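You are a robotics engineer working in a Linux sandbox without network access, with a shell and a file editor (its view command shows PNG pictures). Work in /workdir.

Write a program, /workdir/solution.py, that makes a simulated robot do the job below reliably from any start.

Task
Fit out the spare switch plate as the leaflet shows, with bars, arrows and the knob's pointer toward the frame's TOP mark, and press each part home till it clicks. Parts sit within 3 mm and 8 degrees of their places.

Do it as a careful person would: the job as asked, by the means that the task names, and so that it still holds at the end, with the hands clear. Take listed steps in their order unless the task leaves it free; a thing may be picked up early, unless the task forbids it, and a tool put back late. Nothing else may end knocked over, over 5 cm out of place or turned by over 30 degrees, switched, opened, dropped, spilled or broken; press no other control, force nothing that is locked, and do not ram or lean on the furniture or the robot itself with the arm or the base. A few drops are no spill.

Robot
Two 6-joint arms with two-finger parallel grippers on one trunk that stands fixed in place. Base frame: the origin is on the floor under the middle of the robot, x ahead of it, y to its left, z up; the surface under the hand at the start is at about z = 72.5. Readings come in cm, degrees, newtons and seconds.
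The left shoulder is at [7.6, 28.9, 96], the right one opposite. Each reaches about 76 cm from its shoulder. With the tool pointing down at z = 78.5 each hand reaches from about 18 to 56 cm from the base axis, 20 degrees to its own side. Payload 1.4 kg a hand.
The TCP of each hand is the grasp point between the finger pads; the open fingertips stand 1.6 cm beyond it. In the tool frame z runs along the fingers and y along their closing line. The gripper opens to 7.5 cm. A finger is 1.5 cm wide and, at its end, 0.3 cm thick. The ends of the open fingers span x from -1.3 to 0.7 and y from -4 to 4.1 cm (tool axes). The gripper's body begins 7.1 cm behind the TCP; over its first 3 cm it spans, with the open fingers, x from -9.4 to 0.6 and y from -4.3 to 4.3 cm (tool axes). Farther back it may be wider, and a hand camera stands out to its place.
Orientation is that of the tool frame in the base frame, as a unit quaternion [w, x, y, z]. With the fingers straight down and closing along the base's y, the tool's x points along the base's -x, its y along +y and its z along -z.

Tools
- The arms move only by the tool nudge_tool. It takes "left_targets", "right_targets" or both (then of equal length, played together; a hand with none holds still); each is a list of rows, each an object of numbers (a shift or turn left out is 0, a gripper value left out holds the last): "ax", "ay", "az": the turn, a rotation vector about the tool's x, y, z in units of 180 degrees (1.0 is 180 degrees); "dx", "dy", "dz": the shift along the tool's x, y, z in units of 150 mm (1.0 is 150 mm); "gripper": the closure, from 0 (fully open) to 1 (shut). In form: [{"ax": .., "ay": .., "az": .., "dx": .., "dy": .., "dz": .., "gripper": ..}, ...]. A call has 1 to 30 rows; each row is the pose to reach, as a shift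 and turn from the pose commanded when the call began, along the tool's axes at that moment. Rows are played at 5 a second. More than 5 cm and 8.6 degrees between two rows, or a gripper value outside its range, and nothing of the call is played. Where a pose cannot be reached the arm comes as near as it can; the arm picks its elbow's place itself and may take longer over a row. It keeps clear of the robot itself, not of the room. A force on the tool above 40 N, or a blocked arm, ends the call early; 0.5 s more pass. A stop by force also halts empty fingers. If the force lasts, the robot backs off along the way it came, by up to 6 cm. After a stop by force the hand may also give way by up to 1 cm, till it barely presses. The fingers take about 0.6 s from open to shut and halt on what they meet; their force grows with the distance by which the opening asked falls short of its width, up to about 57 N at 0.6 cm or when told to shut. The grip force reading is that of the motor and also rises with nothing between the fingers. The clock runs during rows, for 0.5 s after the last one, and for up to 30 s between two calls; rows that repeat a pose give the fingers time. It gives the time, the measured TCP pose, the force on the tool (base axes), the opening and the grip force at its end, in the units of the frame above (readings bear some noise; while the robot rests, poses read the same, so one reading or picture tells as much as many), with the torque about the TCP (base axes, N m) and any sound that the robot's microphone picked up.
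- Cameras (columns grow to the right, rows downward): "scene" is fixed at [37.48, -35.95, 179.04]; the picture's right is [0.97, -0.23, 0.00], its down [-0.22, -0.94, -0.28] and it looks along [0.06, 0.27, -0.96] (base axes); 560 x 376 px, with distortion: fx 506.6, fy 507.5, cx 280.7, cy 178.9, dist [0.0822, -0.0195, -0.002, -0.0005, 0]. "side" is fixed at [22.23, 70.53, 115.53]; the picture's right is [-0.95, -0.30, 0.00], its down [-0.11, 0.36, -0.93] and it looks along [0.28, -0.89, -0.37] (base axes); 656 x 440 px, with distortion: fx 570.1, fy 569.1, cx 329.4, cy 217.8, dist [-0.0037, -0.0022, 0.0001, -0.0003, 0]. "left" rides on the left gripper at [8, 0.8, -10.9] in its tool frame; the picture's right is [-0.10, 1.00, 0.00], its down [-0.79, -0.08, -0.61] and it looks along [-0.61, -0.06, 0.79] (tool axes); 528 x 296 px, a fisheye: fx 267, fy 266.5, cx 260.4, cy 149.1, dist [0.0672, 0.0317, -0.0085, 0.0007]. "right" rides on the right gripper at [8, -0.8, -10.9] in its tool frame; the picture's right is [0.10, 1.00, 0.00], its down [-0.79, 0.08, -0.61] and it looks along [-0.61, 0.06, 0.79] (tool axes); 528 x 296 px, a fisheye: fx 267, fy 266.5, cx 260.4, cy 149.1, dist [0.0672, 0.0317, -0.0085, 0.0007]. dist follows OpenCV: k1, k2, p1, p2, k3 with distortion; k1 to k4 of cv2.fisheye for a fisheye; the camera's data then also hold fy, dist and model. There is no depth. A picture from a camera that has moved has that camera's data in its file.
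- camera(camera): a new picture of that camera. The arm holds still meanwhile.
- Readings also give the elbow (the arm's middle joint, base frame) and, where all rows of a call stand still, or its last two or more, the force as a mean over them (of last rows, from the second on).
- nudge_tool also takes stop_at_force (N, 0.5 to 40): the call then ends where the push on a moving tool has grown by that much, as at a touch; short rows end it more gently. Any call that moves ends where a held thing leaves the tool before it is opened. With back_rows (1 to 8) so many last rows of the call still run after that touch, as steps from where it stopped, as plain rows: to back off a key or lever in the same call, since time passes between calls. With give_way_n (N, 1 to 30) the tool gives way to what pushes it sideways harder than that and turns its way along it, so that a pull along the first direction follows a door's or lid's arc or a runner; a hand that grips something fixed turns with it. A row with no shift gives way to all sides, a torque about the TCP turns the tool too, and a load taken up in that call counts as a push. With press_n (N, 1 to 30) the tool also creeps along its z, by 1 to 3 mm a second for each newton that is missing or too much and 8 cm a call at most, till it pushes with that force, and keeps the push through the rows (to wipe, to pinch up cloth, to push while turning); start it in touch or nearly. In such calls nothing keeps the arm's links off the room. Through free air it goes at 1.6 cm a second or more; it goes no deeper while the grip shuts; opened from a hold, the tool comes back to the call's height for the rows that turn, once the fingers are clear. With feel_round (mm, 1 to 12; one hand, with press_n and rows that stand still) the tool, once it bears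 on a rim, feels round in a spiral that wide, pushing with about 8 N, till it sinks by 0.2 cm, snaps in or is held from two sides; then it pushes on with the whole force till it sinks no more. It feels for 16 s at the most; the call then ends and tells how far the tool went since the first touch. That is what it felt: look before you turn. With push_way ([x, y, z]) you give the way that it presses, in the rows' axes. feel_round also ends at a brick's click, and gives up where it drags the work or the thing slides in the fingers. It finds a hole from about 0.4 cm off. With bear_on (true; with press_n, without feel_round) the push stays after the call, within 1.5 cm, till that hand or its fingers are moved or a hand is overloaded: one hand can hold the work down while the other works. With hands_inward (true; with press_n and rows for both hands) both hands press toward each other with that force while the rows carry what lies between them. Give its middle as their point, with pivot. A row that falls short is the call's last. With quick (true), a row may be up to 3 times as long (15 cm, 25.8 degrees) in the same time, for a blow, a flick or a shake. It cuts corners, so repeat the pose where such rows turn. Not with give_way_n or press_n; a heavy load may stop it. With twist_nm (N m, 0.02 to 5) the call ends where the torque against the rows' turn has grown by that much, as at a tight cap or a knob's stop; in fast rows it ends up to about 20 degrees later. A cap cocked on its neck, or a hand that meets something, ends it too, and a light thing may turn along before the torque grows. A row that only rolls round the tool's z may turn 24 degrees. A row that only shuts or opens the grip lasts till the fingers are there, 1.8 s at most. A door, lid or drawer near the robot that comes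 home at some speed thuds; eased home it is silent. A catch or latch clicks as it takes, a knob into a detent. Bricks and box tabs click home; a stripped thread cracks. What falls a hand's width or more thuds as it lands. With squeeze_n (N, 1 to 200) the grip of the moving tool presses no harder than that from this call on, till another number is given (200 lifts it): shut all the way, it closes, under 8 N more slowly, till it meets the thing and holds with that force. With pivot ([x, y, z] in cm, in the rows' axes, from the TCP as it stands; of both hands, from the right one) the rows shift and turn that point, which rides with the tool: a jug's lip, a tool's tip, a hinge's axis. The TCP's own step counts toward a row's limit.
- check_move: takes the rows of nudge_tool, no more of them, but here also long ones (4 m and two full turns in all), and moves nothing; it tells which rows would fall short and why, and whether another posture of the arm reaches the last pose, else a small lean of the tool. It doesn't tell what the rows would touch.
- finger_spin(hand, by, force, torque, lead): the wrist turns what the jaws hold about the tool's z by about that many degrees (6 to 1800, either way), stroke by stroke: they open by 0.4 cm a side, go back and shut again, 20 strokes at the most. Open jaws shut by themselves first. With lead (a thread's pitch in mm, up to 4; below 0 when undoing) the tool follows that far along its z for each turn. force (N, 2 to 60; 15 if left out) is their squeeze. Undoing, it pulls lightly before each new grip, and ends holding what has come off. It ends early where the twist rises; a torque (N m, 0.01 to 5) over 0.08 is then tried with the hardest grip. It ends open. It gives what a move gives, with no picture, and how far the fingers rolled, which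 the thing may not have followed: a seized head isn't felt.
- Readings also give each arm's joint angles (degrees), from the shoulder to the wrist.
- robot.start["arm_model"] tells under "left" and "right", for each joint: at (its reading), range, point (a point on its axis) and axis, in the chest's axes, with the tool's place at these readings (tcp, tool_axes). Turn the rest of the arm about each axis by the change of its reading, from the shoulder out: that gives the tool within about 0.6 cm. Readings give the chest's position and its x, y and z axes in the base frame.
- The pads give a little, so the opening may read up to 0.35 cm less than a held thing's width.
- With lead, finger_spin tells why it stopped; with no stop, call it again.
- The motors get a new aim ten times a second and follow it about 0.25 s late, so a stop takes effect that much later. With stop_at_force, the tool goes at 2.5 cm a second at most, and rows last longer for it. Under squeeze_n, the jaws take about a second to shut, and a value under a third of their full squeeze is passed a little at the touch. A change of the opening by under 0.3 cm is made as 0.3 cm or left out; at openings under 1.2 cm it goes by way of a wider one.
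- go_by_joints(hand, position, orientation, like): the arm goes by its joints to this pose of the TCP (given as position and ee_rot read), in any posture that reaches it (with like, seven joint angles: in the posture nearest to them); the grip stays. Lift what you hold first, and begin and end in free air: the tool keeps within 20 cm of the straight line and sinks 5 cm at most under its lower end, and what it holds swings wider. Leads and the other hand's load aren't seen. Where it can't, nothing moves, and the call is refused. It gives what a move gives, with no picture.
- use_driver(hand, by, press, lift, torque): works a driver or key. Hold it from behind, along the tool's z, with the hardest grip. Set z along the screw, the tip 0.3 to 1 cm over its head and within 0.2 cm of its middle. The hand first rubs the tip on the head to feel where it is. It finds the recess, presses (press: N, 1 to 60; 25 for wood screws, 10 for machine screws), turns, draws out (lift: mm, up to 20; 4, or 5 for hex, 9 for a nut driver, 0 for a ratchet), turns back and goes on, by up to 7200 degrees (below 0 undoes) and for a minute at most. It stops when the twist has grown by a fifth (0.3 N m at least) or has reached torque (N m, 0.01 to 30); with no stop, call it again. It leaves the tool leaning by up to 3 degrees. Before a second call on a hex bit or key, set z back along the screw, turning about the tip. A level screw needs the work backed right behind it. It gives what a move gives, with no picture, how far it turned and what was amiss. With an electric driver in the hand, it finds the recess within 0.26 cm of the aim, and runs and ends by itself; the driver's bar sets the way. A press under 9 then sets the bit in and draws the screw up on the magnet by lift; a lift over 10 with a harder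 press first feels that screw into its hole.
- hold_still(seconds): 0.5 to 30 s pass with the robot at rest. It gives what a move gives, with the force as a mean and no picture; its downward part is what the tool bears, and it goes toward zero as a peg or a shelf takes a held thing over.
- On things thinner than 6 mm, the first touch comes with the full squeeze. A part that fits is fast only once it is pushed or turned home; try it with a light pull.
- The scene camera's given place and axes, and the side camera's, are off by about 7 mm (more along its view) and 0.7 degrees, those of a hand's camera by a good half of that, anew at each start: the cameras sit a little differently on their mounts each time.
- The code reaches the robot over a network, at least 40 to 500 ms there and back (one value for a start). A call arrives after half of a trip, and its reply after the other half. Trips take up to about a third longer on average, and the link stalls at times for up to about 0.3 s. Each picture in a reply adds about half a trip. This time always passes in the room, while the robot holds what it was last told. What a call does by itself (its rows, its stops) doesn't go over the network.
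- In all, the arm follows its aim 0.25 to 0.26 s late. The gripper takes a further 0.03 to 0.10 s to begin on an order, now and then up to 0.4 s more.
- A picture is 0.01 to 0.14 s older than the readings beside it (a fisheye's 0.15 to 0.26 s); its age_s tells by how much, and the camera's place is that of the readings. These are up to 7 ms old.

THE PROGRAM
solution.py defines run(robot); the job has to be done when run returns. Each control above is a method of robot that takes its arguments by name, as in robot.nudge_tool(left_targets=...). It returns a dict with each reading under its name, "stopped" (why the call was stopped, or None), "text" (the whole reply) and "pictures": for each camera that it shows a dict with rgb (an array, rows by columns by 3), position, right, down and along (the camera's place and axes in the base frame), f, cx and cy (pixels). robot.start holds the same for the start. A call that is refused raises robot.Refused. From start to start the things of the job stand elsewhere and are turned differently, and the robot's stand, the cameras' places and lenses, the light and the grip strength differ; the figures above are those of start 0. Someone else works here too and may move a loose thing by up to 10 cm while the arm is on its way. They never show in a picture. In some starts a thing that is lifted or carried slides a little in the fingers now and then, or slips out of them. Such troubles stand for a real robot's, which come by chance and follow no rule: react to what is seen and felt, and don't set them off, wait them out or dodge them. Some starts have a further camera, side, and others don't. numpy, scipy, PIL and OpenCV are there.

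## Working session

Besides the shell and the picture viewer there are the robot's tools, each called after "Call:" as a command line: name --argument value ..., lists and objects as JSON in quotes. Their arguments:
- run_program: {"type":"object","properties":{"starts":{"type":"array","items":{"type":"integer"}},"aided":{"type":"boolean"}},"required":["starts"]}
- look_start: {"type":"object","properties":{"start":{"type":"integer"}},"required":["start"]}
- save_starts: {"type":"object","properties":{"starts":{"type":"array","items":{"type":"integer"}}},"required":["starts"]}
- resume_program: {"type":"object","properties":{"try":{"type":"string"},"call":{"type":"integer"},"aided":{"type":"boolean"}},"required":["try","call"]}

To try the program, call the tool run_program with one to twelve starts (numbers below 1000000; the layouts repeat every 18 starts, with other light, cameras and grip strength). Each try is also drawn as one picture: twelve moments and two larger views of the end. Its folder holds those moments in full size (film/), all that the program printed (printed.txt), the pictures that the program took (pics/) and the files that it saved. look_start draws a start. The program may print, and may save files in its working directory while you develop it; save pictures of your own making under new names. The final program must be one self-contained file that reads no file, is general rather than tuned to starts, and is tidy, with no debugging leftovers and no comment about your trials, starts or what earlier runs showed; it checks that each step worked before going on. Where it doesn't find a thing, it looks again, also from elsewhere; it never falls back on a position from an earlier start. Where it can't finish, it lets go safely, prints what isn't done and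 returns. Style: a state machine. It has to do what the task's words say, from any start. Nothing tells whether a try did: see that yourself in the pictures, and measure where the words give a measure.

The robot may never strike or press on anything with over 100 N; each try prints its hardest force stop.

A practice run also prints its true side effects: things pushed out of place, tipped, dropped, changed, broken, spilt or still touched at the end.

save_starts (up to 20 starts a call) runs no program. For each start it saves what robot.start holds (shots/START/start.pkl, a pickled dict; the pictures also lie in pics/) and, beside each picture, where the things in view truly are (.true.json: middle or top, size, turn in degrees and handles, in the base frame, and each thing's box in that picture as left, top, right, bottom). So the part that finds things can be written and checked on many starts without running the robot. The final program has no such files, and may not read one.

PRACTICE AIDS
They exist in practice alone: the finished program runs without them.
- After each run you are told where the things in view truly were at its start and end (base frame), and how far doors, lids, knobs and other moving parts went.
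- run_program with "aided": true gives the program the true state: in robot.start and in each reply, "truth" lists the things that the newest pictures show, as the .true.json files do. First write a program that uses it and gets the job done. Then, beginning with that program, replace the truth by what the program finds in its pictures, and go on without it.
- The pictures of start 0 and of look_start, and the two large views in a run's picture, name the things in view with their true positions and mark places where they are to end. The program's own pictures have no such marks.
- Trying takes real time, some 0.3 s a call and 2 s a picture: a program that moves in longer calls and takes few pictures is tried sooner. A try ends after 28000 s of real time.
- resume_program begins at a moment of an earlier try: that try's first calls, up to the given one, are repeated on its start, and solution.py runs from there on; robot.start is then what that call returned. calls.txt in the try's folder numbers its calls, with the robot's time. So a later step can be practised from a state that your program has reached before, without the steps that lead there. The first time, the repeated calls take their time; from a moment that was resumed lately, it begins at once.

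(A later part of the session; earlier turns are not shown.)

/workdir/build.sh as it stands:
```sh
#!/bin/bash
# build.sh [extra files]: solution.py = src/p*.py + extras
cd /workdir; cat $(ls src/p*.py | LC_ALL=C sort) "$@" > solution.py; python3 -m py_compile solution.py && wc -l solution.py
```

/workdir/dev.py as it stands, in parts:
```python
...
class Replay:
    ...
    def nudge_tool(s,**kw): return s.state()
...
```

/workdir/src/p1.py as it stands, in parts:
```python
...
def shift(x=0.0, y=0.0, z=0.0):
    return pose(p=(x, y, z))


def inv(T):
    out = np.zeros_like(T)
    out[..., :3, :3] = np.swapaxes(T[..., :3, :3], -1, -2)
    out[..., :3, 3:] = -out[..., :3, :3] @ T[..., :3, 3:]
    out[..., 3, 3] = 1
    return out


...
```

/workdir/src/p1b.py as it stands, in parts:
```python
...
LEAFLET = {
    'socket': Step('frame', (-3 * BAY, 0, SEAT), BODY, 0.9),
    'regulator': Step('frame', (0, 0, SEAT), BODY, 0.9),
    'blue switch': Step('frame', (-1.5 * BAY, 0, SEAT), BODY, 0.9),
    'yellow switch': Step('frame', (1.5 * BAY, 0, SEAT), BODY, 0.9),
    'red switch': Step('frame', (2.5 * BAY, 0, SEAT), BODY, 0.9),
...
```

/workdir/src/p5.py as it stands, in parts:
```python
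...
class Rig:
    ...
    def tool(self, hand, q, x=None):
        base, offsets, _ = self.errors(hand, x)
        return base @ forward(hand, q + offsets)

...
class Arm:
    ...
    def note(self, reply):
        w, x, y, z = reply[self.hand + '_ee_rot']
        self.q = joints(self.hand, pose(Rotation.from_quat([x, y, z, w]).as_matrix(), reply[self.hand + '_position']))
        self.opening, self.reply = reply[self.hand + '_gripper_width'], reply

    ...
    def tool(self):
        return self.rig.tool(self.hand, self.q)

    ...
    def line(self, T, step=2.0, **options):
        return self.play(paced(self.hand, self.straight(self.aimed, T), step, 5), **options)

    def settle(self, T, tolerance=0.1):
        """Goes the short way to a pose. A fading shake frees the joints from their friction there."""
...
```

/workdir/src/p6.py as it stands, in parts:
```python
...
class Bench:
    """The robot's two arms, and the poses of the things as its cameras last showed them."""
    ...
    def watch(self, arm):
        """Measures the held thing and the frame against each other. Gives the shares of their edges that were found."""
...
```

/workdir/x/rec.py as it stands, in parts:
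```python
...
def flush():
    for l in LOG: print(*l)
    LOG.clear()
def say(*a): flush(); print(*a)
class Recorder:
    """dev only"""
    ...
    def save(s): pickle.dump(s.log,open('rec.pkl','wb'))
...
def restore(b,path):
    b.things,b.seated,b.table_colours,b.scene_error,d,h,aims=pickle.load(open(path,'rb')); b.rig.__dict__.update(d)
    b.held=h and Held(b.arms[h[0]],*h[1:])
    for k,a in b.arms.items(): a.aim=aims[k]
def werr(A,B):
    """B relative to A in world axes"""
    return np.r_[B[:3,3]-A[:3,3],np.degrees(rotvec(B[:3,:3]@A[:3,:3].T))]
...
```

```bash
cd /workdir; cat src/p5b.py src/p6.py
```

```text
# ---------------------------------------------------------------- grips and plans

def thinned(points, cell):
    return points[np.unique((points / cell).round(), axis=0, return_index=True)[1]]


class Relief:
    """The heights of the things on the table, on a fine grid."""
    CORNER, CELL, SIZE = np.array([10.0, -70.0]), 0.1, np.array([760, 1400])
    TIPS = np.vstack([FINGER.corners, thinned(FINGER.edge[FINGER.edge[:, 2] > -2.5], 0.7), thinned(FINGER.edge[FINGER.edge[:, 2] < -2.5], 2)])
    BULK = np.vstack([HAND.corners, thinned(np.vstack([HAND.edge, HAND.spots]), 2.5)])
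    BULK = BULK[BULK[:, 2] > -15]

    def __init__(self, bodies):
        self.heights, self.maps = np.full(self.SIZE, TABLE, np.float32), {}
        for corners in sorted((xf(T, corners) for shape, T in bodies for corners, _ in shape.solids), key=lambda c: c[:, 2].max()):
            cells = ((corners[:, :2] - self.CORNER) / self.CELL).round().astype(np.int32)
            cv2.fillConvexPoly(self.heights, cv2.convexHull(cells[:, ::-1].copy()), corners[:, 2].max())

    def under(self, points, margin):
        """The greatest height within a margin round each point."""
        if margin not in self.maps:
            self.maps[margin] = cv2.dilate(self.heights, np.ones((2 * round(margin / self.CELL) + 1,) * 2, np.uint8))
        i, j = np.moveaxis(np.clip((points[..., :2] - self.CORNER) / self.CELL + 0.5, 0, self.SIZE - 1).astype(int), -1, 0)
        return self.maps[margin][i, j]

    def gap(self, points, margin):
        return (points[..., 2] - self.under(points, margin)).min(-1)

    def tool_gap(self, tools, openings, margin):
        """How far the gripper could sink from each of these poses."""
        gaps = [self.gap(xf(tools, self.BULK), margin + 1.0)]
        for s in (1, -1):
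            finger = tools.copy()
            finger[:, :3, 3] += tools[:, :3, 1] * np.reshape(openings, (-1, 1)) * s / 2
            gaps.append(self.gap(xf(finger, self.TIPS * (1, s, 1)), margin))
        return np.min(gaps, axis=0)

    def free_spots(self, count=3):
        """Places near the robot with room round them, the best first."""
        room = cv2.distanceTransform((self.heights < TABLE + 0.2).astype(np.uint8), cv2.DIST_L2, 3) * self.CELL
        spots = np.mgrid[29:47:1.0, -36:37:1.0].reshape(2, -1).T
        worth = np.minimum(room[tuple(((spots - self.CORNER) / self.CELL).astype(int).T)], 9)
        worth -= 0.1 * np.abs(spots[:, 1]) + 0.15 * np.abs(spots[:, 0] - 35)
        chosen = []
        for _ in range(count):
            chosen.append(spots[worth.argmax()])
            worth[np.linalg.norm(spots - chosen[-1], axis=1) < 12] = -np.inf
        return np.c_[chosen, np.full(count, TABLE)]


Handle = collections.namedtuple('Handle', 'closing width points bites cost')
Pick = collections.namedtuple('Pick', 'hand tool grip width')
X, Y, Z = np.eye(3)
RIM = (BODY + FACE) / 2
ROLLS = np.arange(-180, 180, 7.5)


def round_handles(width, z, bites, cost):
    return [Handle(turn('z', angle)[:3, 0], width, [(0, 0, z)], bites, cost) for angle in range(0, 180, 15)]


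def rail_handle(side, lean):
    """A pinch of the cover's long rail so shallow that the inner finger stays above the modules."""
    closing = np.array([0, side * np.cos(np.radians(lean)), -np.sin(np.radians(lean))])
    width = closing @ (0, side * 2.12, -0.6)
    return Handle(closing, width, [(x, side * 2.33, 0.6) + closing * width / 2 for x in (-1.2, 0, 1.2)], (0.3,), 0.02 * abs(lean - 12))


def across(z, bite, cost, offsets=(0,)):
    return Handle(Z, z, [(x, y, z / 2) for x in (-0.25, 0.25) for y in offsets], (bite,), cost)


NARROW = [Handle(Y, 4.47, [(x, 0, RIM) for x in (-0.35, 0, 0.35)], (0.5, 0.9), 0), Handle(X, 2.16, [(0, 0, RIM)], (0.8,), 0.3),
          Handle(Y, 3.76, [(0, 0, 0.7)], (0.7,), 0.5), Handle(Y, 3.76, [(x, 0, 0.4) for x in (-0.4, 0.4)], (0.3,), 2.5)]
WIDE = [Handle(Y, 4.47, [(x, 0, RIM) for x in (-1, 0, 1)], (0.8,), 0), Handle(X, 4.41, [(0, y, RIM) for y in (-1, 0, 1)], (0.8,), 0.1),
        Handle(Y, 3.76, [(0, 0, 0.7)], (0.7,), 0.5), Handle(X, 4.02, [(0, 0, 0.7)], (0.7,), 0.5)]
HANDLES = {
    'socket': WIDE, 'regulator': WIDE,
    'switch': NARROW + [across(BOSS, 0.6, 0.5), across(BOSS, 0.3, 2.5, (-1.2, 1.2))],
    'blank': NARROW + [across(FACE, 0.6, 0.5), across(FACE, 0.3, 2.5, (-1.2, 1.2))],
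    'cover': [rail_handle(side, lean) for side in (1, -1) for lean in (0, 8, 16, 24, 32)],
    'rocker': [Handle(Y, 4.4, [(0, 0, 0.5)], (0.1, 0.3), 0), Handle(X, 2.1, [(0, y, 0.5) for y in (-1.3, 0, 1.3)], (0.1, 0.3), 0.2)],
    'guard': [Handle(Y, 0.52, [(0, 0, 1.55)], (0.2, 0.4), 0)] + round_handles(4.0, 0.8, (0.45,), 1.0),
    'knob': round_handles(2.36, 0.9, (0.45,), 0) + round_handles(2.36, 1.15, (0.25,), 2) + [across(1.48, 0.7, 0.5)],
}


class Grips:
    """Ways to hold a thing: tool poses in its axes, with widths and costs. Along a row they roll about the closing line."""

    def __init__(self, poses, widths, costs):
        self.poses = np.array(poses)
        self.widths, self.costs = [np.broadcast_to(np.reshape(values, (len(poses), -1)), self.poses.shape[:2]) for values in (widths, costs)]


@functools.lru_cache(None)
def grips_of(name):
    shape, rows = SHAPES[name], []
    for closing, width, points, bites, cost in HANDLES[name.split()[-1]]:
        for point, bite, sign in itertools.product(points, bites, (1, -1)):
            poses = pose(align(Y, sign * closing), point) @ turn('y', ROLLS) @ shift(-0.05, 0, bite - TIP)
            skin = np.vstack([Relief.BULK] + [(Relief.TIPS + (0, width / 2 + 0.1, 0)) * (1, s, 1) for s in (1, -1)])
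            clear = shape.depth(xf(poses, skin).reshape(-1, 3)).reshape(len(poses), -1).min(1) > 0
            off_centre = np.linalg.norm(np.subtract(point, np.mean(points, axis=0)))
            rows.append((poses, width, np.where(clear, cost + 0.2 * off_centre + 0.5 * (max(bites) - bite), np.inf)))
    return Grips(*zip(*rows))


def leaning(costs):
    """Costs of setting down, where a thing may be let go at a slant from which it falls onto its foot."""
    return np.min([np.roll(costs, k, axis=-1) + 0.3 * k * k for k in range(-2, 3)], axis=0)


class Plan:
    """The cheapest way of a part to its seat, by way of set-downs on the table where it needs them."""
    MOVE, PLAY = 3.0, 1.3

    def __init__(self, rig, name, things, seat):
        self.rig, self.shape, self.grips = rig, SHAPES[name], grips_of(name)
        self.around = Relief([(SHAPES[other], T) for other, T in things.items() if other != name])
        self.seats, self.short = seat @ self.shape.twins, LEAFLET[name].short
        rests = (self.shape.rests[:, None] @ self.shape.twins).reshape(-1, 4, 4)
        rests = rests[np.unique(rests[:, 2].round(2) + 0.0, axis=0, return_index=True)[1]][:0 if name == 'cover' else None]
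        yaws = turn('z', np.arange(0, 360, 30))
        self.stops = (pose(p=self.around.free_spots())[:, None, None] @ yaws[:, None] @ rests).reshape(-1, 4, 4)
        seating = self.MOVE + self.seating(self.grips).min(1)
        self.onward = seating
        efforts = self.efforts(self.stops, self.grips, self.around)
        setting = leaning(efforts)
        for _ in range(3):
            self.to_go = (efforts + self.grips.costs + self.onward[:, None]).min((0, 2, 3))
            self.onward = np.minimum(seating, self.MOVE + (setting + self.to_go[:, None, None]).min(1, initial=np.inf))
        self.everything = Relief([(SHAPES[other], T) for other, T in things.items()])

    def efforts(self, places, grips, relief, play=PLAY, margin=0.3, least=0.12):
        """For each hand, place of the part and grip: what it costs to be there, infinite where the hand cannot."""
        tools = places[:, None, None] @ grips.poses
        costs = np.full((len(SHOULDERS),) + tools.shape[:3], np.inf)
        index = np.argwhere((tools[..., 2, 2] < -0.55) & np.isfinite(grips.costs))
        tools, widths = tools[tuple(index.T)], grips.widths[tuple(index.T[1:])]
        slack = np.array([leeway(self.rig.joints(hand, tools)) for hand in SHOULDERS])
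        keep = (slack.max(0) > 3) & clear_of_stand(tools)
        index, tools, slack = index[keep], tools[keep], slack[:, keep]
        gap = relief.tool_gap(tools, np.minimum(widths[keep] + play, 7.5), margin)
        tilt, pitch = np.degrees(np.arccos(np.minimum(-tools[:, 2, 2], 1))), np.degrees(np.arcsin(-tools[:, 2, 0]))
        cost = (tilt / 35) ** 2 + (np.maximum(pitch, 0) / 40) ** 2 + 3 * np.maximum(0.45 - gap, 0) + np.maximum(14 - slack, 0) ** 2 / 60
        costs[(slice(None), *index.T)] = np.where((slack > 3) & (gap > least), cost, np.inf)
        return costs

    def seating(self, grips, least=0.02):
        return 2 * self.efforts(shift(z=self.short) @ self.seats, grips, self.around, 0.4, 0, least)

    def first_grip(self, T, shunned=()):
        """The best Pick of the part where it lies, or None. It may meet the part askew, for the fingers turn it as they shut."""
        swivels = np.outer([0, 1, -1, 2, -2], [0, 0, 0, 0, 0, 0.2])
        stretches = RANDOM.normal(size=(300, 6)) * [0.15, 0.15, 0.15, 0.05, 0.05, 0.25]
        pivot = shift(*xf(T, self.shape.centre))
        for twists in (swivels, stretches):
            places = pivot @ twist(twists) @ inv(pivot) @ T
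            costs = self.efforts(places, self.grips, self.everything) + self.grips.costs + self.onward[:, None]
            costs += np.linalg.norm(twists * [4, 4, 4, 20, 20, 10], axis=1)[:, None, None] * max(1, self.shape.radius / 5)
            for pick in shunned:
                alike = ((places[:, None, None] @ self.grips.poses) * pick.tool)[..., :3, :3].sum((-1, -2)) > 2.9
                costs[list(SHOULDERS).index(pick.hand)] += 2.5 * alike
            h, k, m, a = np.unravel_index(costs.argmin(), costs.shape)
            if np.isfinite(costs.min()):
                return Pick(list(SHOULDERS)[h], places[k] @ self.grips.poses[m, a], self.grips.poses[m, a], self.grips.widths[m, a])

    def destination(self, hand, grip, width, may_seat=True):
        """Where to take the part in this grip: its seat, or else a pose on the table; and which of the two it is."""
        h, rolls = list(SHOULDERS).index(hand), np.arange(-2, 3)
        seating = self.seating(Grips([[grip]], width, 0), -0.15)[h, :, 0, 0]
        if may_seat and np.isfinite(seating.min()):
            return self.seats[seating.argmin()], True
        rolled = grip @ shift(z=TIP - 0.6) @ turn('y', 7.5 * rolls) @ shift(z=0.6 - TIP)
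        costs = self.efforts(self.stops, Grips([rolled], width, 0), self.around, least=-0.4)[h, :, 0]
        costs += 0.3 * rolls ** 2 + np.minimum(self.to_go, 50)[:, None]
        if np.isfinite(costs.min(initial=np.inf)):
            k, a = np.unravel_index(costs.argmin(), costs.shape)
            return self.stops[k] @ rolled[a] @ inv(grip), False
        return None, False


# ---------------------------------------------------------------- what stands where

DOWN = turn('y', 180)
PARKED = [np.array([58.0, 0, 103, 74, 0, 0]), np.array([90.0, 0, 103, 74, 0, 0])]
SEATED = sigmas(0.04, 0.04, 0.04, 0.3, 0.3, 0.4)
Held = collections.namedtuple('Held', 'arm name T width')


def clear_of_stand(T):
    """Whether the gripper keeps away from the shelf that the robot stands on."""
    corners = xf(T, HAND.corners)
    return ((corners[..., 0] > 18) | (corners[..., 2] > 97)).all(-1)


class Bench:
    """The robot's two arms, and the poses of the things as its cameras last showed them."""

    def __init__(self, robot):
        self.robot, self.rig = robot, Rig()
        self.arms = {hand: Arm(robot, self.rig, hand) for hand in SHOULDERS}
        self.things, self.seated, self.table_colours = {}, [], {}
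        self.held, self.scene_error = None, np.eye(4)

    def relief(self, *but):
        return Relief([(SHAPES[name], T) for name, T in self.things.items() if name not in but])

    def middle(self, name):
        return xf(self.things[name], SHAPES[name].centre)

    # moving through free air

    def route(self, arm, q):
        """Dense postures to a posture: up, over the things by the joints, and down."""
        poses, relief = self.rig.tool(arm.hand, np.linspace(arm.aim, q, 80)), self.relief()
        gap = np.minimum(relief.tool_gap(poses, 7.5, 1.5), relief.tool_gap(poses, 2.5, 1.5))
        if self.held and self.held.arm is arm:
            gap = np.minimum(gap, relief.gap(xf(poses @ self.held.T, thinned(SHAPES[self.held.name].edge, 0.5)), 1.5))
        steps = np.arange(len(poses))
        lift = np.max(1.3 - gap - 0.1 * np.maximum(np.abs(steps - steps[:, None]) - 8, 0), axis=1, initial=0)
        over = pose(p=lift[:, None] * UP) @ poses
        return np.vstack([arm.straight(poses[0], over[0]), self.rig.joints(arm.hand, over), arm.straight(over[-1], poses[-1])])

    def go(self, arm, q, opening=None):
        path = paced(arm.hand, self.route(arm, q), 2.2 if self.held else 3.0, 7.5)
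        if not arm.play(np.vstack([path, q, q]), opening):
            raise Trouble(f'the {arm.hand} arm was held up on its way')

    def park(self, arm, k=0):
        q = PARKED[k] * [np.sign(SHOULDERS[arm.hand][1]), 1, 1, 1, 1, 1]
        if np.abs(q - arm.aim).max() > 5:
            self.go(arm, q)

    def travel(self, arm, q, opening=None):
        """Takes an arm to a posture, after the other arm has made way."""
        for other in self.arms.values():
            if other is not arm and other.aim[0] * np.sign(SHOULDERS[other.hand][1]) < 45:
                self.park(other)
        self.go(arm, q, opening)

    def viewpoint(self, point, arms, distance=19.0, heading=None, steepness=60):
        """The arm and the posture from which a hand camera has the best view of a point."""
        yaw, pitch, offset, away = np.array(list(itertools.product(range(-135, 136, 15), range(-30, 51, 10), (0, 8),
                                                                   distance + np.arange(0, 40, 3)))).T
        options, relief = [], self.relief()
        for arm in arms:
            tools = turn('z', yaw) @ turn('y', -pitch) @ DOWN
            cameras = tools @ self.rig.errors(arm.hand)[2]
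            sight = (cameras @ turn('x', offset))[:, :3, 2]
            tools[:, :3, 3] = point - sight * away[:, None] - cameras[:, :3, 3]
            q = self.rig.joints(arm.hand, tools)
            cost = away + 0.15 * np.abs(np.degrees(np.arcsin(-sight[:, 2])) - steepness) + 0.01 * np.abs(q - arm.aim).sum(1)
            if heading is not None:
                cost += 0.2 * np.abs(yaw - heading)
            good = np.flatnonzero((leeway(q) > 6) & clear_of_stand(tools) & (tools[:, 2, 3] > TABLE + 6.5))
            good = good[relief.tool_gap(tools[good], 7.5, 1.5) > 2]
            options += [(cost[k], arm, q[k]) for k in good]
        if not options:
            raise Trouble('no hand camera can see the place')
        return min(options, key=lambda option: option[0])[1:]

    # looking

    def picture(self, camera):
        return View(self.robot.camera(camera=camera)['pictures'][camera])

    def sort_colours(self, camera, view):
        if camera not in self.table_colours:
            self.table_colours[camera] = view.table_colour()
        view.sort_colours(self.table_colours[camera])

    def scene_view(self):
        view = self.picture('scene')
        view.T = view.T @ self.scene_error
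        for hand, arm in self.arms.items():
            for shape, T in gripper(arm.tool, 7.5) + list(zip(LINKS, links(hand, arm.q))):
                view.hidden |= view.outline(shape, T, 8)
        self.sort_colours('scene', view)
        return view

    def level_scene(self, view):
        """Corrects the scene camera's pose by the things that lie flat in its picture."""
        given = view.T
        bodies = {name: Body(SHAPES[name], T, ON_TABLE) for name, T in self.things.items()}
        fit(view, list(bodies.values()), sigmas(0.5, 0.5, 1.0, 0.5, 0.5, 0.5), (2.5, 2, 1.5, 1.5))
        self.scene_error = self.scene_error @ inv(given) @ view.T
        self.things.update({name: body.T for name, body in bodies.items()})

    def hand_view(self, arm):
        """A picture of a hand camera, at the pose that the rig expects, with the gripper masked."""
        view = self.picture(arm.hand)
        self.rig.move_on(arm.hand, arm.q)
        view.T, _, view.prior = self.rig.expect(functools.partial(self.rig.camera, arm.hand, arm.q))
        for shape, T in fingers(arm.tool, arm.opening):
            view.hidden |= view.outline(shape, T, 3)
        view.hidden[int(0.79 * view.size[1]):] = 1
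        self.sort_colours(arm.hand, view)
        return view

    def anchors(self, but=None):
        """The frame and what sits in it."""
        return {name: Body(SHAPES[name], self.things[name], None if name == 'frame' else SEATED)
                for name in ['frame'] + self.seated if name != but}

    def refine(self, arm, view, bodies, reaches=(5, 3, 2, 1.5), guess=None):
        """Fits the hand camera and the bodies together; the rig learns from it if their edges were found."""
        information = fit(view, bodies, view.prior, reaches, guess)
        points = sum(body.points for body in bodies)
        good = points > 30 and sum(body.match * body.points for body in bodies) > 0.5 * points
        if good:
            self.rig.learn(functools.partial(self.rig.camera, arm.hand, arm.q), view.T, information)
        return good

    def measure_mount(self, arm):
        """Finds how the hand camera sits on the tool, from the outline of the fingers."""
        def model(x):
            return self.rig.errors(arm.hand, x)[2]

        for opening, reaches in ((7.5, (14, 10, 6, 4, 3, 2, 2)), (2.0, (7, 5, 3, 2, 2)), (4.5, (5, 3, 2, 2))):
            arm.grip(opening)
            view = self.picture(arm.hand)
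            view.T, _, prior = self.rig.expect(model)
            body = Body(FingerOutline(arm.opening), np.eye(4))
            information = fit(view, [body], prior, reaches)
            if body.match > 0.5:
                self.rig.learn(model, view.T, information)

    def sight_frame(self, arm, heading, steepness):
        """Looks at the frame, to learn the arm's errors. Tells whether it was seen."""
        frame = self.things['frame']
        self.travel(*self.viewpoint(frame[:3, 3] + FRAME_TOP * UP, [arm], 22.0, heading, steepness), 7.5)
        view = self.hand_view(arm)
        body, expected, tries = Body(SHAPES['frame'], frame), view.T, []
        while len(tries) < 5 and body.match < 0.75:
            fit(view, [body], view.prior, (4, 3, 2, 1.5), frame @ inv(seek(view, [], body, expected, view.prior)) @ expected)
            tries.append((body.match, view.T))
            view.T = expected
        match, camera = max(tries, key=lambda entry: entry[0])
        return match > 0.68 and self.refine(arm, view, [body], (2, 1.5), camera)

    def observe(self, arm, name, afresh):
        """Measures a loose thing, where it is taken to be, with a hand camera. Tells whether it is there.

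        Afresh, it may also lie on another side or prove to be one of the things that look like it.
        """
        view, shape, middle = self.hand_view(arm), SHAPES[name], self.middle(name)
        others, odds = backdrop(view, self.things, name)
        T = seek(view, others, Body(shape, self.things[name]), shift(*middle), sigmas(0.5, 0.5, 0.003, 0.02, 0.02, 18 / shape.radius))
        options = [(*best_turn(view, others, shape, T, ON_TABLE), name)]
        if afresh:
            group = next(group for group in SEARCH_ORDER if name in group)
            options += [(*identify(view, other, middle[:2], self.things, others, odds, True), other)
                        for other in group if other not in self.seated]
        value, T, found = max(options, key=lambda option: option[0])
        LOG.append(('observe', name, [(o[2], round(float(o[0]), 2)) for o in options]))
        del self.things[name]
        if value > FOUND:
            body = Body(SHAPES[found], T, ON_TABLE)
            self.refine(arm, view, [body] + list(self.anchors().values()), (4, 3, 2, 1.5))
            self.things[found] = body.T
        return name in self.things

    def gauge(self, view, others, spread):
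        """Measures how the held thing sits in the fingers. Gives the merit of that."""
        arm, name, T, _ = self.held
        tool, prior = view.T @ inv(self.rig.errors(arm.hand)[2]), sigmas(*np.multiply([0.3, 0.12, 0.3, 2.5, 5, 2.5], spread))
        T = seek(view, others, Body(SHAPES[name], tool @ T), tool @ shift(z=1), prior)
        value, T = best_turn(view, others, SHAPES[name], T, prior, axes=tool[:3, :3], held=True)
        self.held = self.held._replace(T=inv(tool) @ T)
        return value

    def watch(self, arm):
        """Measures the held thing and the frame against each other. Gives the shares of their edges that were found."""
        view, anchors = self.hand_view(arm), self.anchors()
        body = Body(SHAPES[self.held.name], arm.tool @ self.held.T, sigmas(0.08, 0.08, 0.08, 1, 1, 1), held=True)
        good = self.refine(arm, view, [body] + list(anchors.values()), (4, 3, 2, 1.5))
        self.held = self.held._replace(T=self.rig.errors(arm.hand)[2] @ inv(view.T) @ body.T)
        LOG.append(('watch', good, round(float(body.match), 2), body.points, [(n, round(float(b.match), 2), b.points) for n, b in anchors.items() if b.points]))
        return good
```

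```bash
cd /workdir; cat x/rec.py x/e4.py; cat runs/009_start0/printed.txt | cut -c1-220 | tail -70; ls runs/009_start0 runs/009_start0/*/ | head -100
```

```text
import pickle, time, os
np.set_printoptions(precision=2,suppress=True,linewidth=200)
S6=np.array([1,1,1,57.3,57.3,57.3])
def flush():
    for l in LOG: print(*l)
    LOG.clear()
def say(*a): flush(); print(*a)
class Recorder:
    """dev only"""
    def __init__(s,robot): s.r=robot; s.start=robot.start; s.Refused=robot.Refused; s.n=0; s.log=[]
    def __getattr__(s,n):
        def call(**kw):
            r=getattr(s.r,n)(**kw); s.n+=1; s.log.append((n,kw,{k:v for k,v in r.items() if k!='pictures'})); return r
        return call
    def save(s): pickle.dump(s.log,open('rec.pkl','wb'))
def bright(img): return (np.clip(img[...,::-1]/255*1.4,0,1)**.75*255).astype(np.uint8)
def overlay(view,items,scale=2):
    im=cv2.resize(bright(view.image),None,fx=scale,fy=scale,interpolation=cv2.INTER_CUBIC); scene=[(s,inv(view.T)@T) for s,T in items]
    for i,(sh,T) in enumerate(scene):
        idx,n=visible_edges(view,scene,i,.3)
        for u in view.project(xf(T,sh.edge[idx])): cv2.circle(im,tuple(np.round(((u+.5)*scale-.5)*8).astype(int)),5,(0,255,0) if i==0 else (0,0,255),-1,cv2.LINE_AA,3)
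    return im
_refine=Bench.refine
def refine(s,arm,view,bodies,*a,**k):
    g=_refine(s,arm,view,bodies,*a,**k); cv2.imwrite(f'o{s.robot.n:03d}.jpg',overlay(view,[(b.shape,b.T) for b in bodies])[:470,150:900]); return g
Bench.refine=refine
def keep(b,tag):
    h=b.held and (b.held.arm.hand,)+tuple(b.held[1:])
    pickle.dump((b.things,b.seated,b.table_colours,b.scene_error,b.rig.__dict__,h,{k:a.aim for k,a in b.arms.items()}),open(f'state_{tag}.pkl','wb')); say('STATE',tag,'call',b.robot.n)
def restore(b,path):
    b.things,b.seated,b.table_colours,b.scene_error,d,h,aims=pickle.load(open(path,'rb')); b.rig.__dict__.update(d)
    b.held=h and Held(b.arms[h[0]],*h[1:])
    for k,a in b.arms.items(): a.aim=aims[k]
def werr(A,B):
    """B relative to A in world axes"""
    return np.r_[B[:3,3]-A[:3,3],np.degrees(rotvec(B[:3,:3]@A[:3,:3].T))]
def startup(b):
    for arm in b.arms.values(): b.measure_mount(arm); b.park(arm)
    v=b.scene_view(); locate(v,[n for n in SHAPES if 'full' not in n],b.things); b.level_scene(v); say([(n,round(float(v),2)) for n,v in LOG]) if not LOG else LOG.clear()
    for arm in b.arms.values():
        s=np.sign(SHOULDERS[arm.hand][1])
        say(arm.hand,[b.sight_frame(arm,heading,steep) for heading,steep in ((-80*s,50),(-20*s,60),(30*s,70),(-40*s,35))])
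    say(b.rig.x[:3],list(b.things))
def info(arm,T,tag):
    say('  ',tag,'err',werr(T,arm.tool),'lag',arm.q-arm.aim,'F',arm.reply[arm.hand+'_contact_force'],'w',arm.opening,arm.reply['stopped'],arm.reply.get('sound',''))
def fetch(b,name):
    arm,q=b.viewpoint(b.middle(name),b.arms.values()); b.travel(arm,q,7.5); assert b.observe(arm,name,True)
    st=LEAFLET[name]; plan=Plan(b.rig,name,b.things,b.things[st.base]@shift(*st.place)); pick=plan.first_grip(b.things[name])
    arm=b.arms[pick.hand]; say(name,pick.hand,pick.width,b.rig.joints(pick.hand,pick.tool))
    b.travel(arm,b.rig.joints(pick.hand,shift(z=4.5)@pick.tool),7.5); before=b.things[name]; assert b.observe(arm,name,False)
    say('moved',werr(before,b.things[name])); tool=b.things[name]@inv(before)@pick.tool
    arm.grip(min(pick.width+2,7.5)); arm.settle(shift(z=3)@tool); info(arm,shift(z=3)@tool,'settled')
    arm.line(tool,1.0); info(arm,tool,'down')
    for k in range(2):
        arm.aim=arm.q; arm.line(tool); info(arm,tool,'again')
    arm.grip(0); info(arm,tool,'shut'); T=inv(arm.tool)@b.things.pop(name); b.held=Held(arm,name,T,arm.opening)
    arm.line(shift(z=4)@tool); info(arm,shift(z=4)@tool,'up'); view=b.hand_view(arm); val=b.gauge(view,[],1); say('gauge',val,between(T,b.held.T)*S6,'vs grip',between(inv(pick.grip),b.held.T)*S6)
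    cv2.imwrite(f'g{b.robot.n:03d}.jpg',overlay(view,[(SHAPES[name],arm.tool@b.held.T)])[:470,150:900])
    return plan,arm
def hover(b,plan,arm,name):
    D,final=plan.destination(arm.hand,inv(b.held.T),b.held.width); assert final; st=LEAFLET[name]
    b.travel(arm,b.rig.joints(arm.hand,shift(z=st.depth+2)@D@inv(b.held.T))); b.watch(arm)
    for k in range(4):
        goal=shift(z=st.depth+.5)@D; arm.settle(goal@inv(b.held.T)); info(arm,goal@inv(b.held.T),'hover'); b.watch(arm); say('part off',werr(goal,arm.tool@b.held.T))
    return D
def run(robot):
    robot=Recorder(robot)
    try:
        b=Bench(robot); startup(b); keep(b,'cal')
        name='regulator'; plan,arm=fetch(b,name); D=hover(b,plan,arm,name); keep(b,'hover')
        for z in (2.3,2.0,1.5,1.0):
            goal=shift(z=z)@D@inv(b.held.T); arm.line(goal,.5); info(arm,goal,f'z{z}')
        b.watch(arm); say('part off',werr(D,arm.tool@b.held.T)); say(arm.reply['text'])
    finally: flush(); robot.save()
left [np.True_, np.True_, np.True_, np.True_]
right [np.True_, np.True_, np.True_, np.True_]
[-0.46  1.93 -0.49] ['rest', 'cover', 'frame', 'board', 'guard', 'blue switch', 'blue rocker', 'yellow switch', 'yellow rocker', 'red switch', 'red rocker', 'socket', 'regulator', 'blank', 'knob']
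STATE cal call 32
observe regulator [('regulator', 0.85), ('socket', 0.47), ('regulator', 0.85), ('blank', 0.21), ('knob', 0.16)]
regulator left 4.47 [ -1.14  54.09  76.32  47.82  -0.18 -59.03]
observe regulator [('regulator', 0.91)]
moved [-0.01  0.03  0.    0.02  0.01 -0.09]
   settled err [-0.   -0.01  0.03 -0.22 -0.23  0.04] lag [0. 0. 0. 0. 0. 0.] F [-0.8, -0.2, 0.8] w 6.5 None 
   down err [ 0.13  0.12  0.15 -0.22 -0.23  0.04] lag [ 0.23 -0.11 -0.16  0.04 -0.22  0.19] F [-8.0, -0.8, 1.0] w 6.5 None 
   again err [-0.2  -0.05 -0.17  0.16  0.5  -0.06] lag [-0.12  0.22  0.02  0.26  0.16 -0.06] F [-8.6, -0.3, 2.2] w 6.5 None 
   again err [ 0.05  0.01 -0.1   0.08 -0.07 -0.06] lag [-0.02  0.15 -0.06 -0.16  0.08  0.05] F [1.2, 0.3, -0.7] w 6.5 None 
   shut err [ 0.05 -0.   -0.11  0.24 -0.11  0.09] lag [-0.09  0.09  0.06 -0.26  0.25 -0.18] F [1.1, 0.0, 0.7] w 4.42 None 
   up err [-0.15 -0.06 -0.5   0.17  0.5   0.09] lag [-0.13  0.58  0.16 -0.25  0.16 -0.22] F [7.8, 0.8, -3.1] w 4.42 None 
gauge 0.8325719600441408 [-0.19 -0.1  -0.03 -0.81  0.32 -0.66] vs grip [-0.22 -0.06  0.09 -0.85  0.58 -0.75]
watch True 0.81 173 [('frame', 0.88, 252)]
   hover err [-0.08  0.09 -0.13  0.06  0.13  0.04] lag [0. 0. 0. 0. 0. 0.] F [-4.2, 2.4, -0.3] w 4.42 None 
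watch True 0.91 180 [('frame', 0.9, 275)]
part off [-0.09 -0.09 -0.15 -0.24 -0.75  0.45]
   hover err [-0.   -0.07 -0.05  0.15 -0.02  0.12] lag [0. 0. 0. 0. 0. 0.] F [1.0, -0.9, -0.1] w 4.42 None 
watch True 0.9 184 [('frame', 0.87, 279)]
part off [-0.03  0.06 -0.08  0.27  0.05  0.15]
   hover err [ 0.02 -0.11  0.2  -0.06 -0.44 -0.33] lag [0. 0. 0. 0. 0. 0.] F [0.0, -0.8, -0.2] w 4.42 None 
watch True 0.87 191 [('frame', 0.89, 283)]
part off [ 0.11 -0.11  0.25 -0.03 -0.82 -0.05]
   hover err [-0.12 -0.05 -0.09  0.21  0.24  0.03] lag [0. 0. 0. 0. 0. 0.] F [1.7, -0.4, -0.4] w 4.42 None 
watch True 0.85 179 [('frame', 0.92, 279)]
part off [-0.13 -0.03 -0.09  0.27  0.19 -0.02]
STATE hover call 63
   z2.3 err [ 0.06 -0.12  0.25 -0.21 -0.13  0.07] lag [-0.03 -0.12 -0.39  0.28 -0.11 -0.11] F [0.3, -0.4, 1.1] w 4.42 None 
   z2.0 err [ 0.04 -0.05  0.38 -0.3  -0.05  0.08] lag [ 0.05 -0.35 -0.26  0.41 -0.22 -0.02] F [-0.2, -1.0, 0.5] w 4.42 None 
   z1.5 err [ 0.06 -0.05  0.85 -0.22 -0.13  0.07] lag [ 0.02 -0.68 -0.71  1.16 -0.11 -0.05] F [1.0, -1.5, 1.8] w 4.42 None 
   z1.0 err [ 0.03 -0.11  1.35 -0.37 -0.3   0.08] lag [-0.04 -1.36 -0.6   1.5  -0.16 -0.11] F [8.3, -4.9, 3.1] w 4.42 None 
watch True 0.88 183 [('frame', 0.9, 279)]
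part off [-0.02 -0.2   2.39 -0.4  -0.28  0.01]
t: 137.5
left_position: [47.83, 6.95, 80.07]
left_ee_rot: [0.016, 0.707, 0.707, -0.01]
left_contact_force: [8.3, -4.9, 3.1]
left_ft_torque: [-0.07, 0.02, -0.01]
left_gripper_width: 4.42
left_grip_force: 56.5
left_joint angles: [32.8, 59.3, 0.0, 56.3, 62.8, 88.5, -57.2]
left_elbow: [26.79, 16.58, 109.5]
right_position: [18.9, -50.33, 98.39]
right_ee_rot: [0.022, 0.485, 0.874, -0.013]
right_contact_force: [0.1, -1.1, 0.1]
right_ft_torque: [0.02, 0.0, 0.01]
right_gripper_width: 7.46
right_grip_force: 0.2
right_joint angles: [-57.6, -0.1, 0.0, 103.4, 73.7, 90.1, 0.4]
right_elbow: [7.11, -31.7, 122.41]
left joints allow a turn about the tool's z of: [60.0, -180.0]
chest position: [-0.01, 0.01, 96.0]
chest axes: [[1.0, 0.0, 0.0001], [0.0, 1.0, 0.0], [-0.0001, 0.0, 1.0]]
runs/009_start0:
calls.txt
film
film.png
g047.jpg
o017.jpg
o019.jpg
o021.jpg
o023.jpg
o026.jpg
o028.jpg
o030.jpg
o032.jpg
o035.jpg
o037.jpg
o049.jpg
o053.jpg
o055.jpg
o059.jpg
o063.jpg
o068.jpg
pics
printed.txt
rec.pkl
solution.py
state_cal.pkl
state_hover.pkl

runs/009_start0/film/:
00_0s.png
01_17s.png
02_27s.png
03_33s.png
04_48s.png
05_63s.png
06_79s.png
07_92s.png
08_104s.png
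09_112s.png
10_126s.png
11_138s.png

runs/009_start0/pics/:
000_left.json
000_left.png
000_right.json
000_right.png
000_scene.json
000_scene.png
000_side.json
000_side.png
002_left.json
002_left.png
004_left.json
004_left.png
006_left.json
006_left.png
010_right.json
010_right.png
012_right.json
012_right.png
014_right.json
014_right.png
017_scene.json
017_scene.png
020_left.json
020_left.png
022_left.json
022_left.png
025_left.json
025_left.png
027_left.json
027_left.png
032_right.json
032_right.png
034_right.json
034_right.png
037_right.json
037_right.png
039_right.json
039_right.png
043_left.json
043_left.png
046_left.json
046_left.png
059_left.json
059_left.png
062_left.json
062_left.png
067_left.json
067_left.png
070_left.json
070_left.png
075_left.json
075_left.png
081_left.json
081_left.png
086_left.json
086_left.png
```

View /workdir/runs/009_start0/film.png

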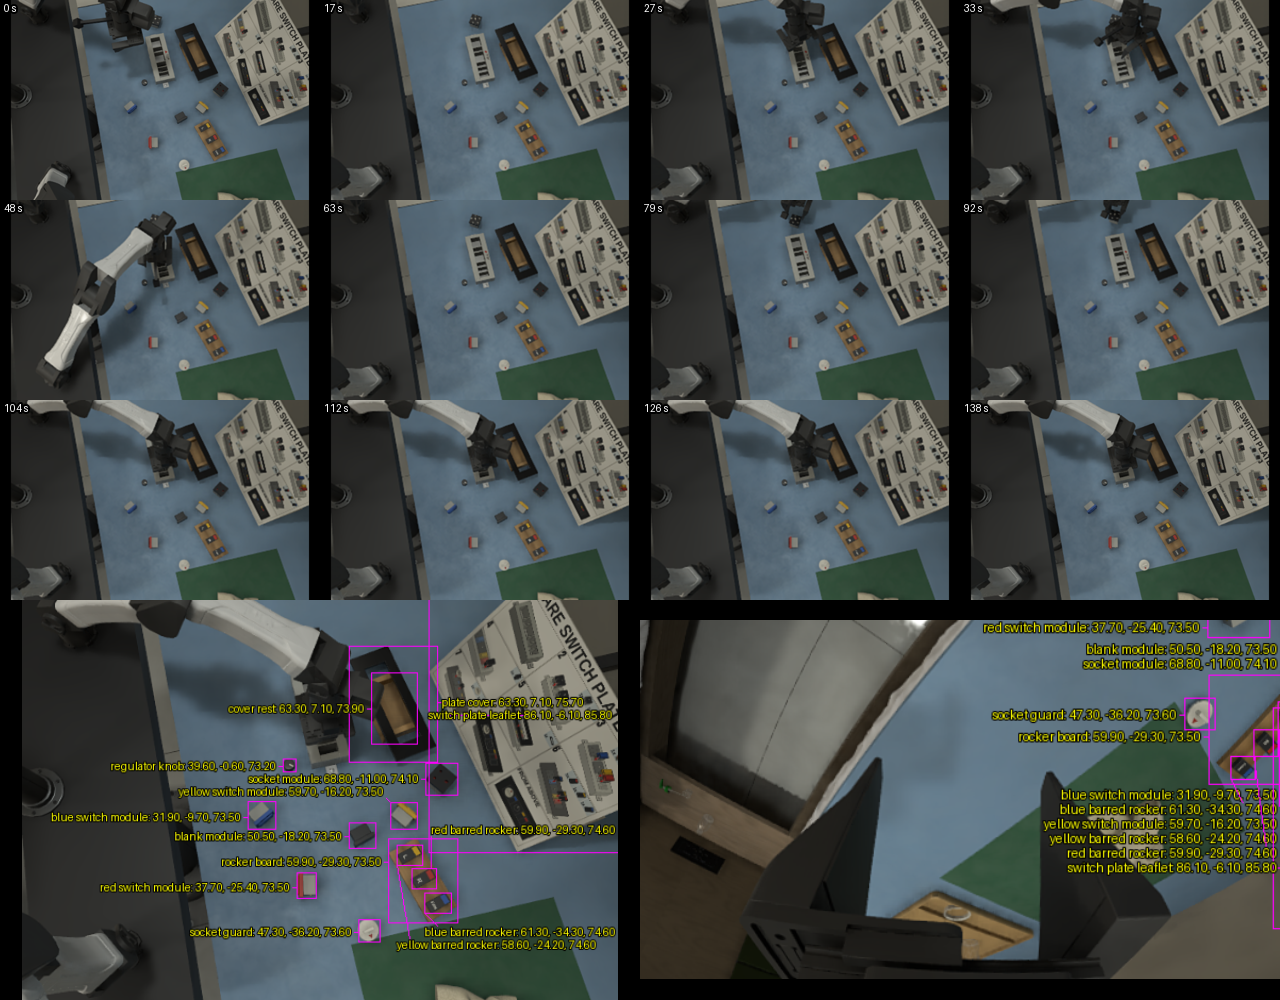

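View /workdir/runs/009_start0/o068.jpg

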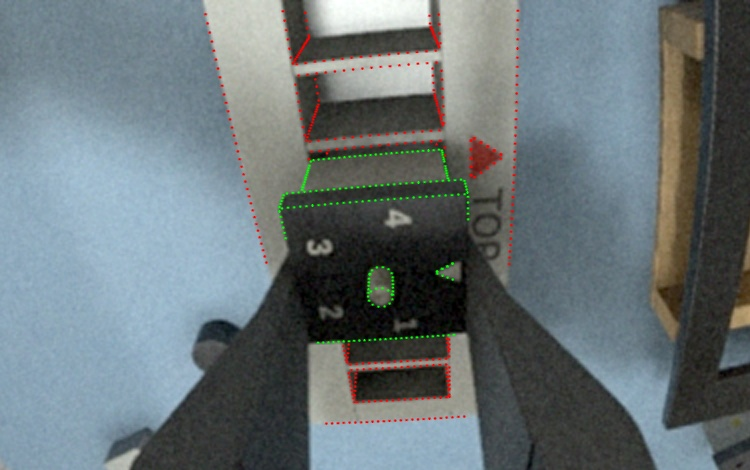

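```bash
cd /workdir; cut -c1-200 runs/009_start0/calls.txt | tail -50
```

```text
19 30.0 s camera
20 32.7 s nudge_tool
21 32.8 s camera
22 36.3 s nudge_tool
23 36.4 s camera
24 41.5 s nudge_tool
25 47.5 s nudge_tool
26 47.6 s camera
27 50.8 s nudge_tool
28 50.8 s camera
29 53.8 s nudge_tool
30 53.9 s camera
31 57.0 s nudge_tool
32 57.0 s camera
33 63.3 s nudge_tool
34 67.5 s nudge_tool
35 67.5 s camera
36 73.5 s nudge_tool
37 73.5 s camera
38 75.4 s nudge_tool
39 79.0 s nudge_tool
40 82.5 s nudge_tool
41 86.1 s nudge_tool
42 87.5 s nudge_tool
43 88.2 s nudge_tool
44 89.0 s nudge_tool
45 90.5 s nudge_tool
46 91.7 s nudge_tool
47 91.8 s camera
48 97.1 s nudge_tool
49 97.1 s camera
50 100.8 s nudge_tool
51 104.4 s nudge_tool
52 107.9 s nudge_tool
53 108.0 s camera
54 111.7 s nudge_tool
55 111.8 s camera
56 115.5 s nudge_tool
57 119.1 s nudge_tool
58 122.6 s nudge_tool
59 122.7 s camera
60 126.4 s nudge_tool
61 130.0 s nudge_tool
62 133.5 s nudge_tool
63 133.6 s camera
64 134.7 s nudge_tool
65 135.4 s nudge_tool
66 136.4 s nudge_tool
67 137.5 s nudge_tool
68 137.5 s camera
```

```bash
cd /workdir; cat > x/e5.py <<'EOF'
def info(arm,T,tag):
    say('  ',tag,'err',werr(T,arm.tool),'lag',arm.q-arm.aim,'F',arm.reply[arm.hand+'_contact_force'],'w',arm.opening,arm.reply['stopped'],'t',arm.reply['t'])
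KNOWN=('t','pictures','text','stopped','chest')
def extra(r): return {k:v for k,v in r.items() if k not in KNOWN and not k.startswith(('left_','right_','chest'))}
def run(robot):
    robot=Recorder(robot)
    try:
        b=Bench(robot); restore(b,'/workdir/runs/009_start0/state_hover.pkl'); arm=b.held.arm; name='regulator'; st=LEAFLET[name]
        D=b.things['frame']@shift(*st.place); rng=np.random.default_rng(1)
        for k in range(8):
            off=rng.uniform(-.2,.2,2)
            goal=shift(*off,st.depth+.4)@D; arm.settle(goal@inv(b.held.T),1); b.watch(arm); say('TRY',k,'part off',werr(D,arm.tool@b.held.T))
            r=robot.nudge_tool(left_targets=[{}]*3,press_n=[8,12][k%2],feel_round=[3,5][k//2%2]); arm.note(r); info(arm,D@inv(b.held.T),'felt'); say(extra(r)); 
            if k==0: say(r['text'])
            arm.aim=arm.q; b.watch(arm); say('part off',werr(D,arm.tool@b.held.T))
            r=robot.nudge_tool(left_targets=[{}]*3); arm.note(r); info(arm,D@inv(b.held.T),'rest'); arm.aim=arm.q
            arm.line(shift(z=st.depth+1)@D@inv(b.held.T),1.0); info(arm,shift(z=st.depth+1)@D@inv(b.held.T),'up'); arm.aim=arm.q
    finally: flush(); robot.save()
EOF
./build.sh x/rec.py x/e5.py
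```

```text
1382 solution.py
```

Call:
resume_program --try "009_start0" --call 63

```text
start 0: the program ran to its end; ended at 349 s after 53 calls; force stops 0; side effects: regulator module is still touched; picture: runs/010_start0/film.png
truly, at the start (base frame, cm): socket module middle [68.8, -11.0, 74.1], turned -146.0 degrees; fan regulator middle [50.2, 25.3, 74.5], turned 58.0 degrees; blank module middle [50.5, -18.2, 73.5], turned 106.0 degrees; blue switch module middle [31.9, -9.7, 73.5], turned 118.0 degrees; blue barred rocker middle [61.3, -34.3, 74.6], turned -75.0 degrees; yellow switch module middle [59.7, -16.2, 73.5], turned -145.0 degrees; yellow barred rocker middle [58.6, -24.2, 74.6], turned -75.0 degrees; red switch module middle [37.7, -25.4, 73.5], turned -12.0 degrees; red barred rocker middle [59.9, -29.3, 74.6], turned -75.0 degrees; regulator knob middle [39.6, -0.6, 73.2], turned -130.0 degrees; socket guard middle [47.3, -36.2, 73.6], turned -168.0 degrees; plate cover middle [63.3, 7.1, 75.7], turned -81.0 degrees; cover rest middle [63.3, 7.1, 73.9], turned -81.0 degrees; cream towel middle [61.4, -58.7, 74.3], its own corners [[50.8, -63.3, 73.0], [60.0, -66.4, 73.0], [73.3, -70.0, 72.9], [52.8, -59.1, 78.2]], 32% lying open
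truly, at the end (base frame, cm): socket module middle [68.8, -11.0, 74.1], turned -146.0 degrees; fan regulator middle [48.2, 8.4, 78.6], turned -90.0 degrees; blank module middle [50.5, -18.2, 73.5], turned 106.0 degrees; blue switch module middle [31.9, -9.7, 73.5], turned 118.0 degrees; blue barred rocker middle [61.3, -34.3, 74.6], turned -75.0 degrees; yellow switch module middle [59.7, -16.2, 73.5], turned -145.0 degrees; yellow barred rocker middle [58.6, -24.2, 74.6], turned -75.0 degrees; red switch module middle [37.7, -25.4, 73.5], turned -12.0 degrees; red barred rocker middle [59.9, -29.3, 74.6], turned -75.0 degrees; regulator knob middle [39.6, -0.6, 73.2], turned -130.0 degrees; socket guard middle [47.3, -36.2, 73.6], turned -168.0 degrees; plate cover middle [63.3, 7.1, 75.7], turned -81.0 degrees; cover rest middle [63.3, 7.1, 73.9], turned -81.0 degrees; switch plate leaflet middle [86.1, -6.1, 85.8], turned -82.0 degrees; rocker board middle [59.9, -29.3, 73.5], turned -75.0 degrees
h': [-0.1, 0.01, -0.05]}
watch True 0.84 175 [('frame', 0.58, 283)]
part off [ 0.61 -0.2   2.25  0.67 -0.91 -0.85]
   rest err [ 0.61 -0.13  2.27  0.67 -0.91 -0.61] lag [ 0.16 -0.01 -0.02  0.03 -0.   -0.08] F [0.0, -0.4, 9.0] w 4.39 None t 264.4
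   up err [ 0.54  0.   -1.01  0.18 -0.91 -0.03] lag [ 0.13  1.24  0.02 -1.93  0.64  0.17] F [8.5, -5.5, 5.7] w 4.39 None t 265.4
watch True 0.89 179 [('frame', 0.52, 277)]
TRY 5 part off [-0.01 -0.41  1.9  -1.67  0.22  0.44]
   felt err [ 0.18 -0.18  0.17 -1.51 -0.6   0.92] lag [ 0.05  1.06  2.07 -3.73  0.58 -0.43] F [0.6, -1.1, 10.3] w 4.39 None t 292.1
{"left joints allow a turn about the tool's z of": [60.0, -180.0], 'the left tool went since the first touch': [0.02, -0.02, -0.01]}
watch True 0.85 137 [('frame', 0.86, 308)]
part off [-0.01 -0.08  0.47 -1.07  0.29  0.76]
   rest err [ 0.02 -0.02  0.47 -1.07  0.29  0.76] lag [ 0.01  0.02 -0.05  0.02 -0.    0.01] F [-0.1, -1.7, 8.7] w 4.39 None t 293.5
   up err [-0.15 -0.1  -2.24 -0.51  0.7  -0.06] lag [ 0.07  1.84  1.62 -3.15 -0.8   0.13] F [3.8, -2.2, 0.4] w 4.39 None t 294.6
watch True 0.85 178 [('frame', 0.88, 249)]
TRY 6 part off [-0.12  0.43  2.43  0.05 -0.4   0.66]
   felt err [-0.12  0.7   2.31 -1.4  -3.96  0.43] lag [ 0.03 -4.54  8.76 -8.    0.7   0.29] F [2.1, -5.6, 11.0] w 4.39 None t 323.3
{"left joints allow a turn about the tool's z of": [60.0, -180.0], 'the left tool went since the first touch': [0.04, 0.14, 0.15]}
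watch True 0.8 183 [('frame', 0.96, 230)]
part off [ 0.14  0.46  2.49 -1.51 -4.12  0.55]
   rest err [-0.11  0.56  2.48 -1.51 -4.12  0.55] lag [ 0.01 -0.01  0.03 -0.03 -0.    0.01] F [-0.7, -2.6, 11.1] w 4.39 None t 324.6
   up err [ 0.12  0.35 -1.05  0.82  0.18 -0.05] lag [ 0.21  1.28  0.15 -0.83  0.6   0.25] F [-6.5, 2.1, 7.5] w 4.39 None t 325.6
watch True 0.8 163 [('frame', 0.89, 244)]
TRY 7 part off [ 0.16  0.5   2.38  0.37 -0.68 -0.13]
   felt err [0.43 0.67 2.36 0.11 1.04 0.21] lag [ 0.79  2.27 -4.34  3.4  -1.12  0.47] F [-4.3, 0.4, 9.7] w 4.39 None t 346.3
{"left joints allow a turn about the tool's z of": [50.0, -180.0], 'the left tool went since the first touch': [0.22, 0.14, 0.07]}
watch True 0.77 165 [('frame', 0.86, 266)]
part off [ 0.27  0.59  2.43 -0.09  1.17  0.33]
   rest err [ 0.34  0.6   2.44 -0.09  1.17  0.33] lag [ 0.   -0.01 -0.01  0.02  0.    0.  ] F [-4.4, -0.5, 10.5] w 4.39 None t 347.6
   up err [ 0.19  0.45 -0.95  0.73  0.35  0.14] lag [ 0.43  1.37 -0.27 -0.4   0.44  0.27] F [-7.7, 2.7, 6.4] w 4.39 None t 348.6
```

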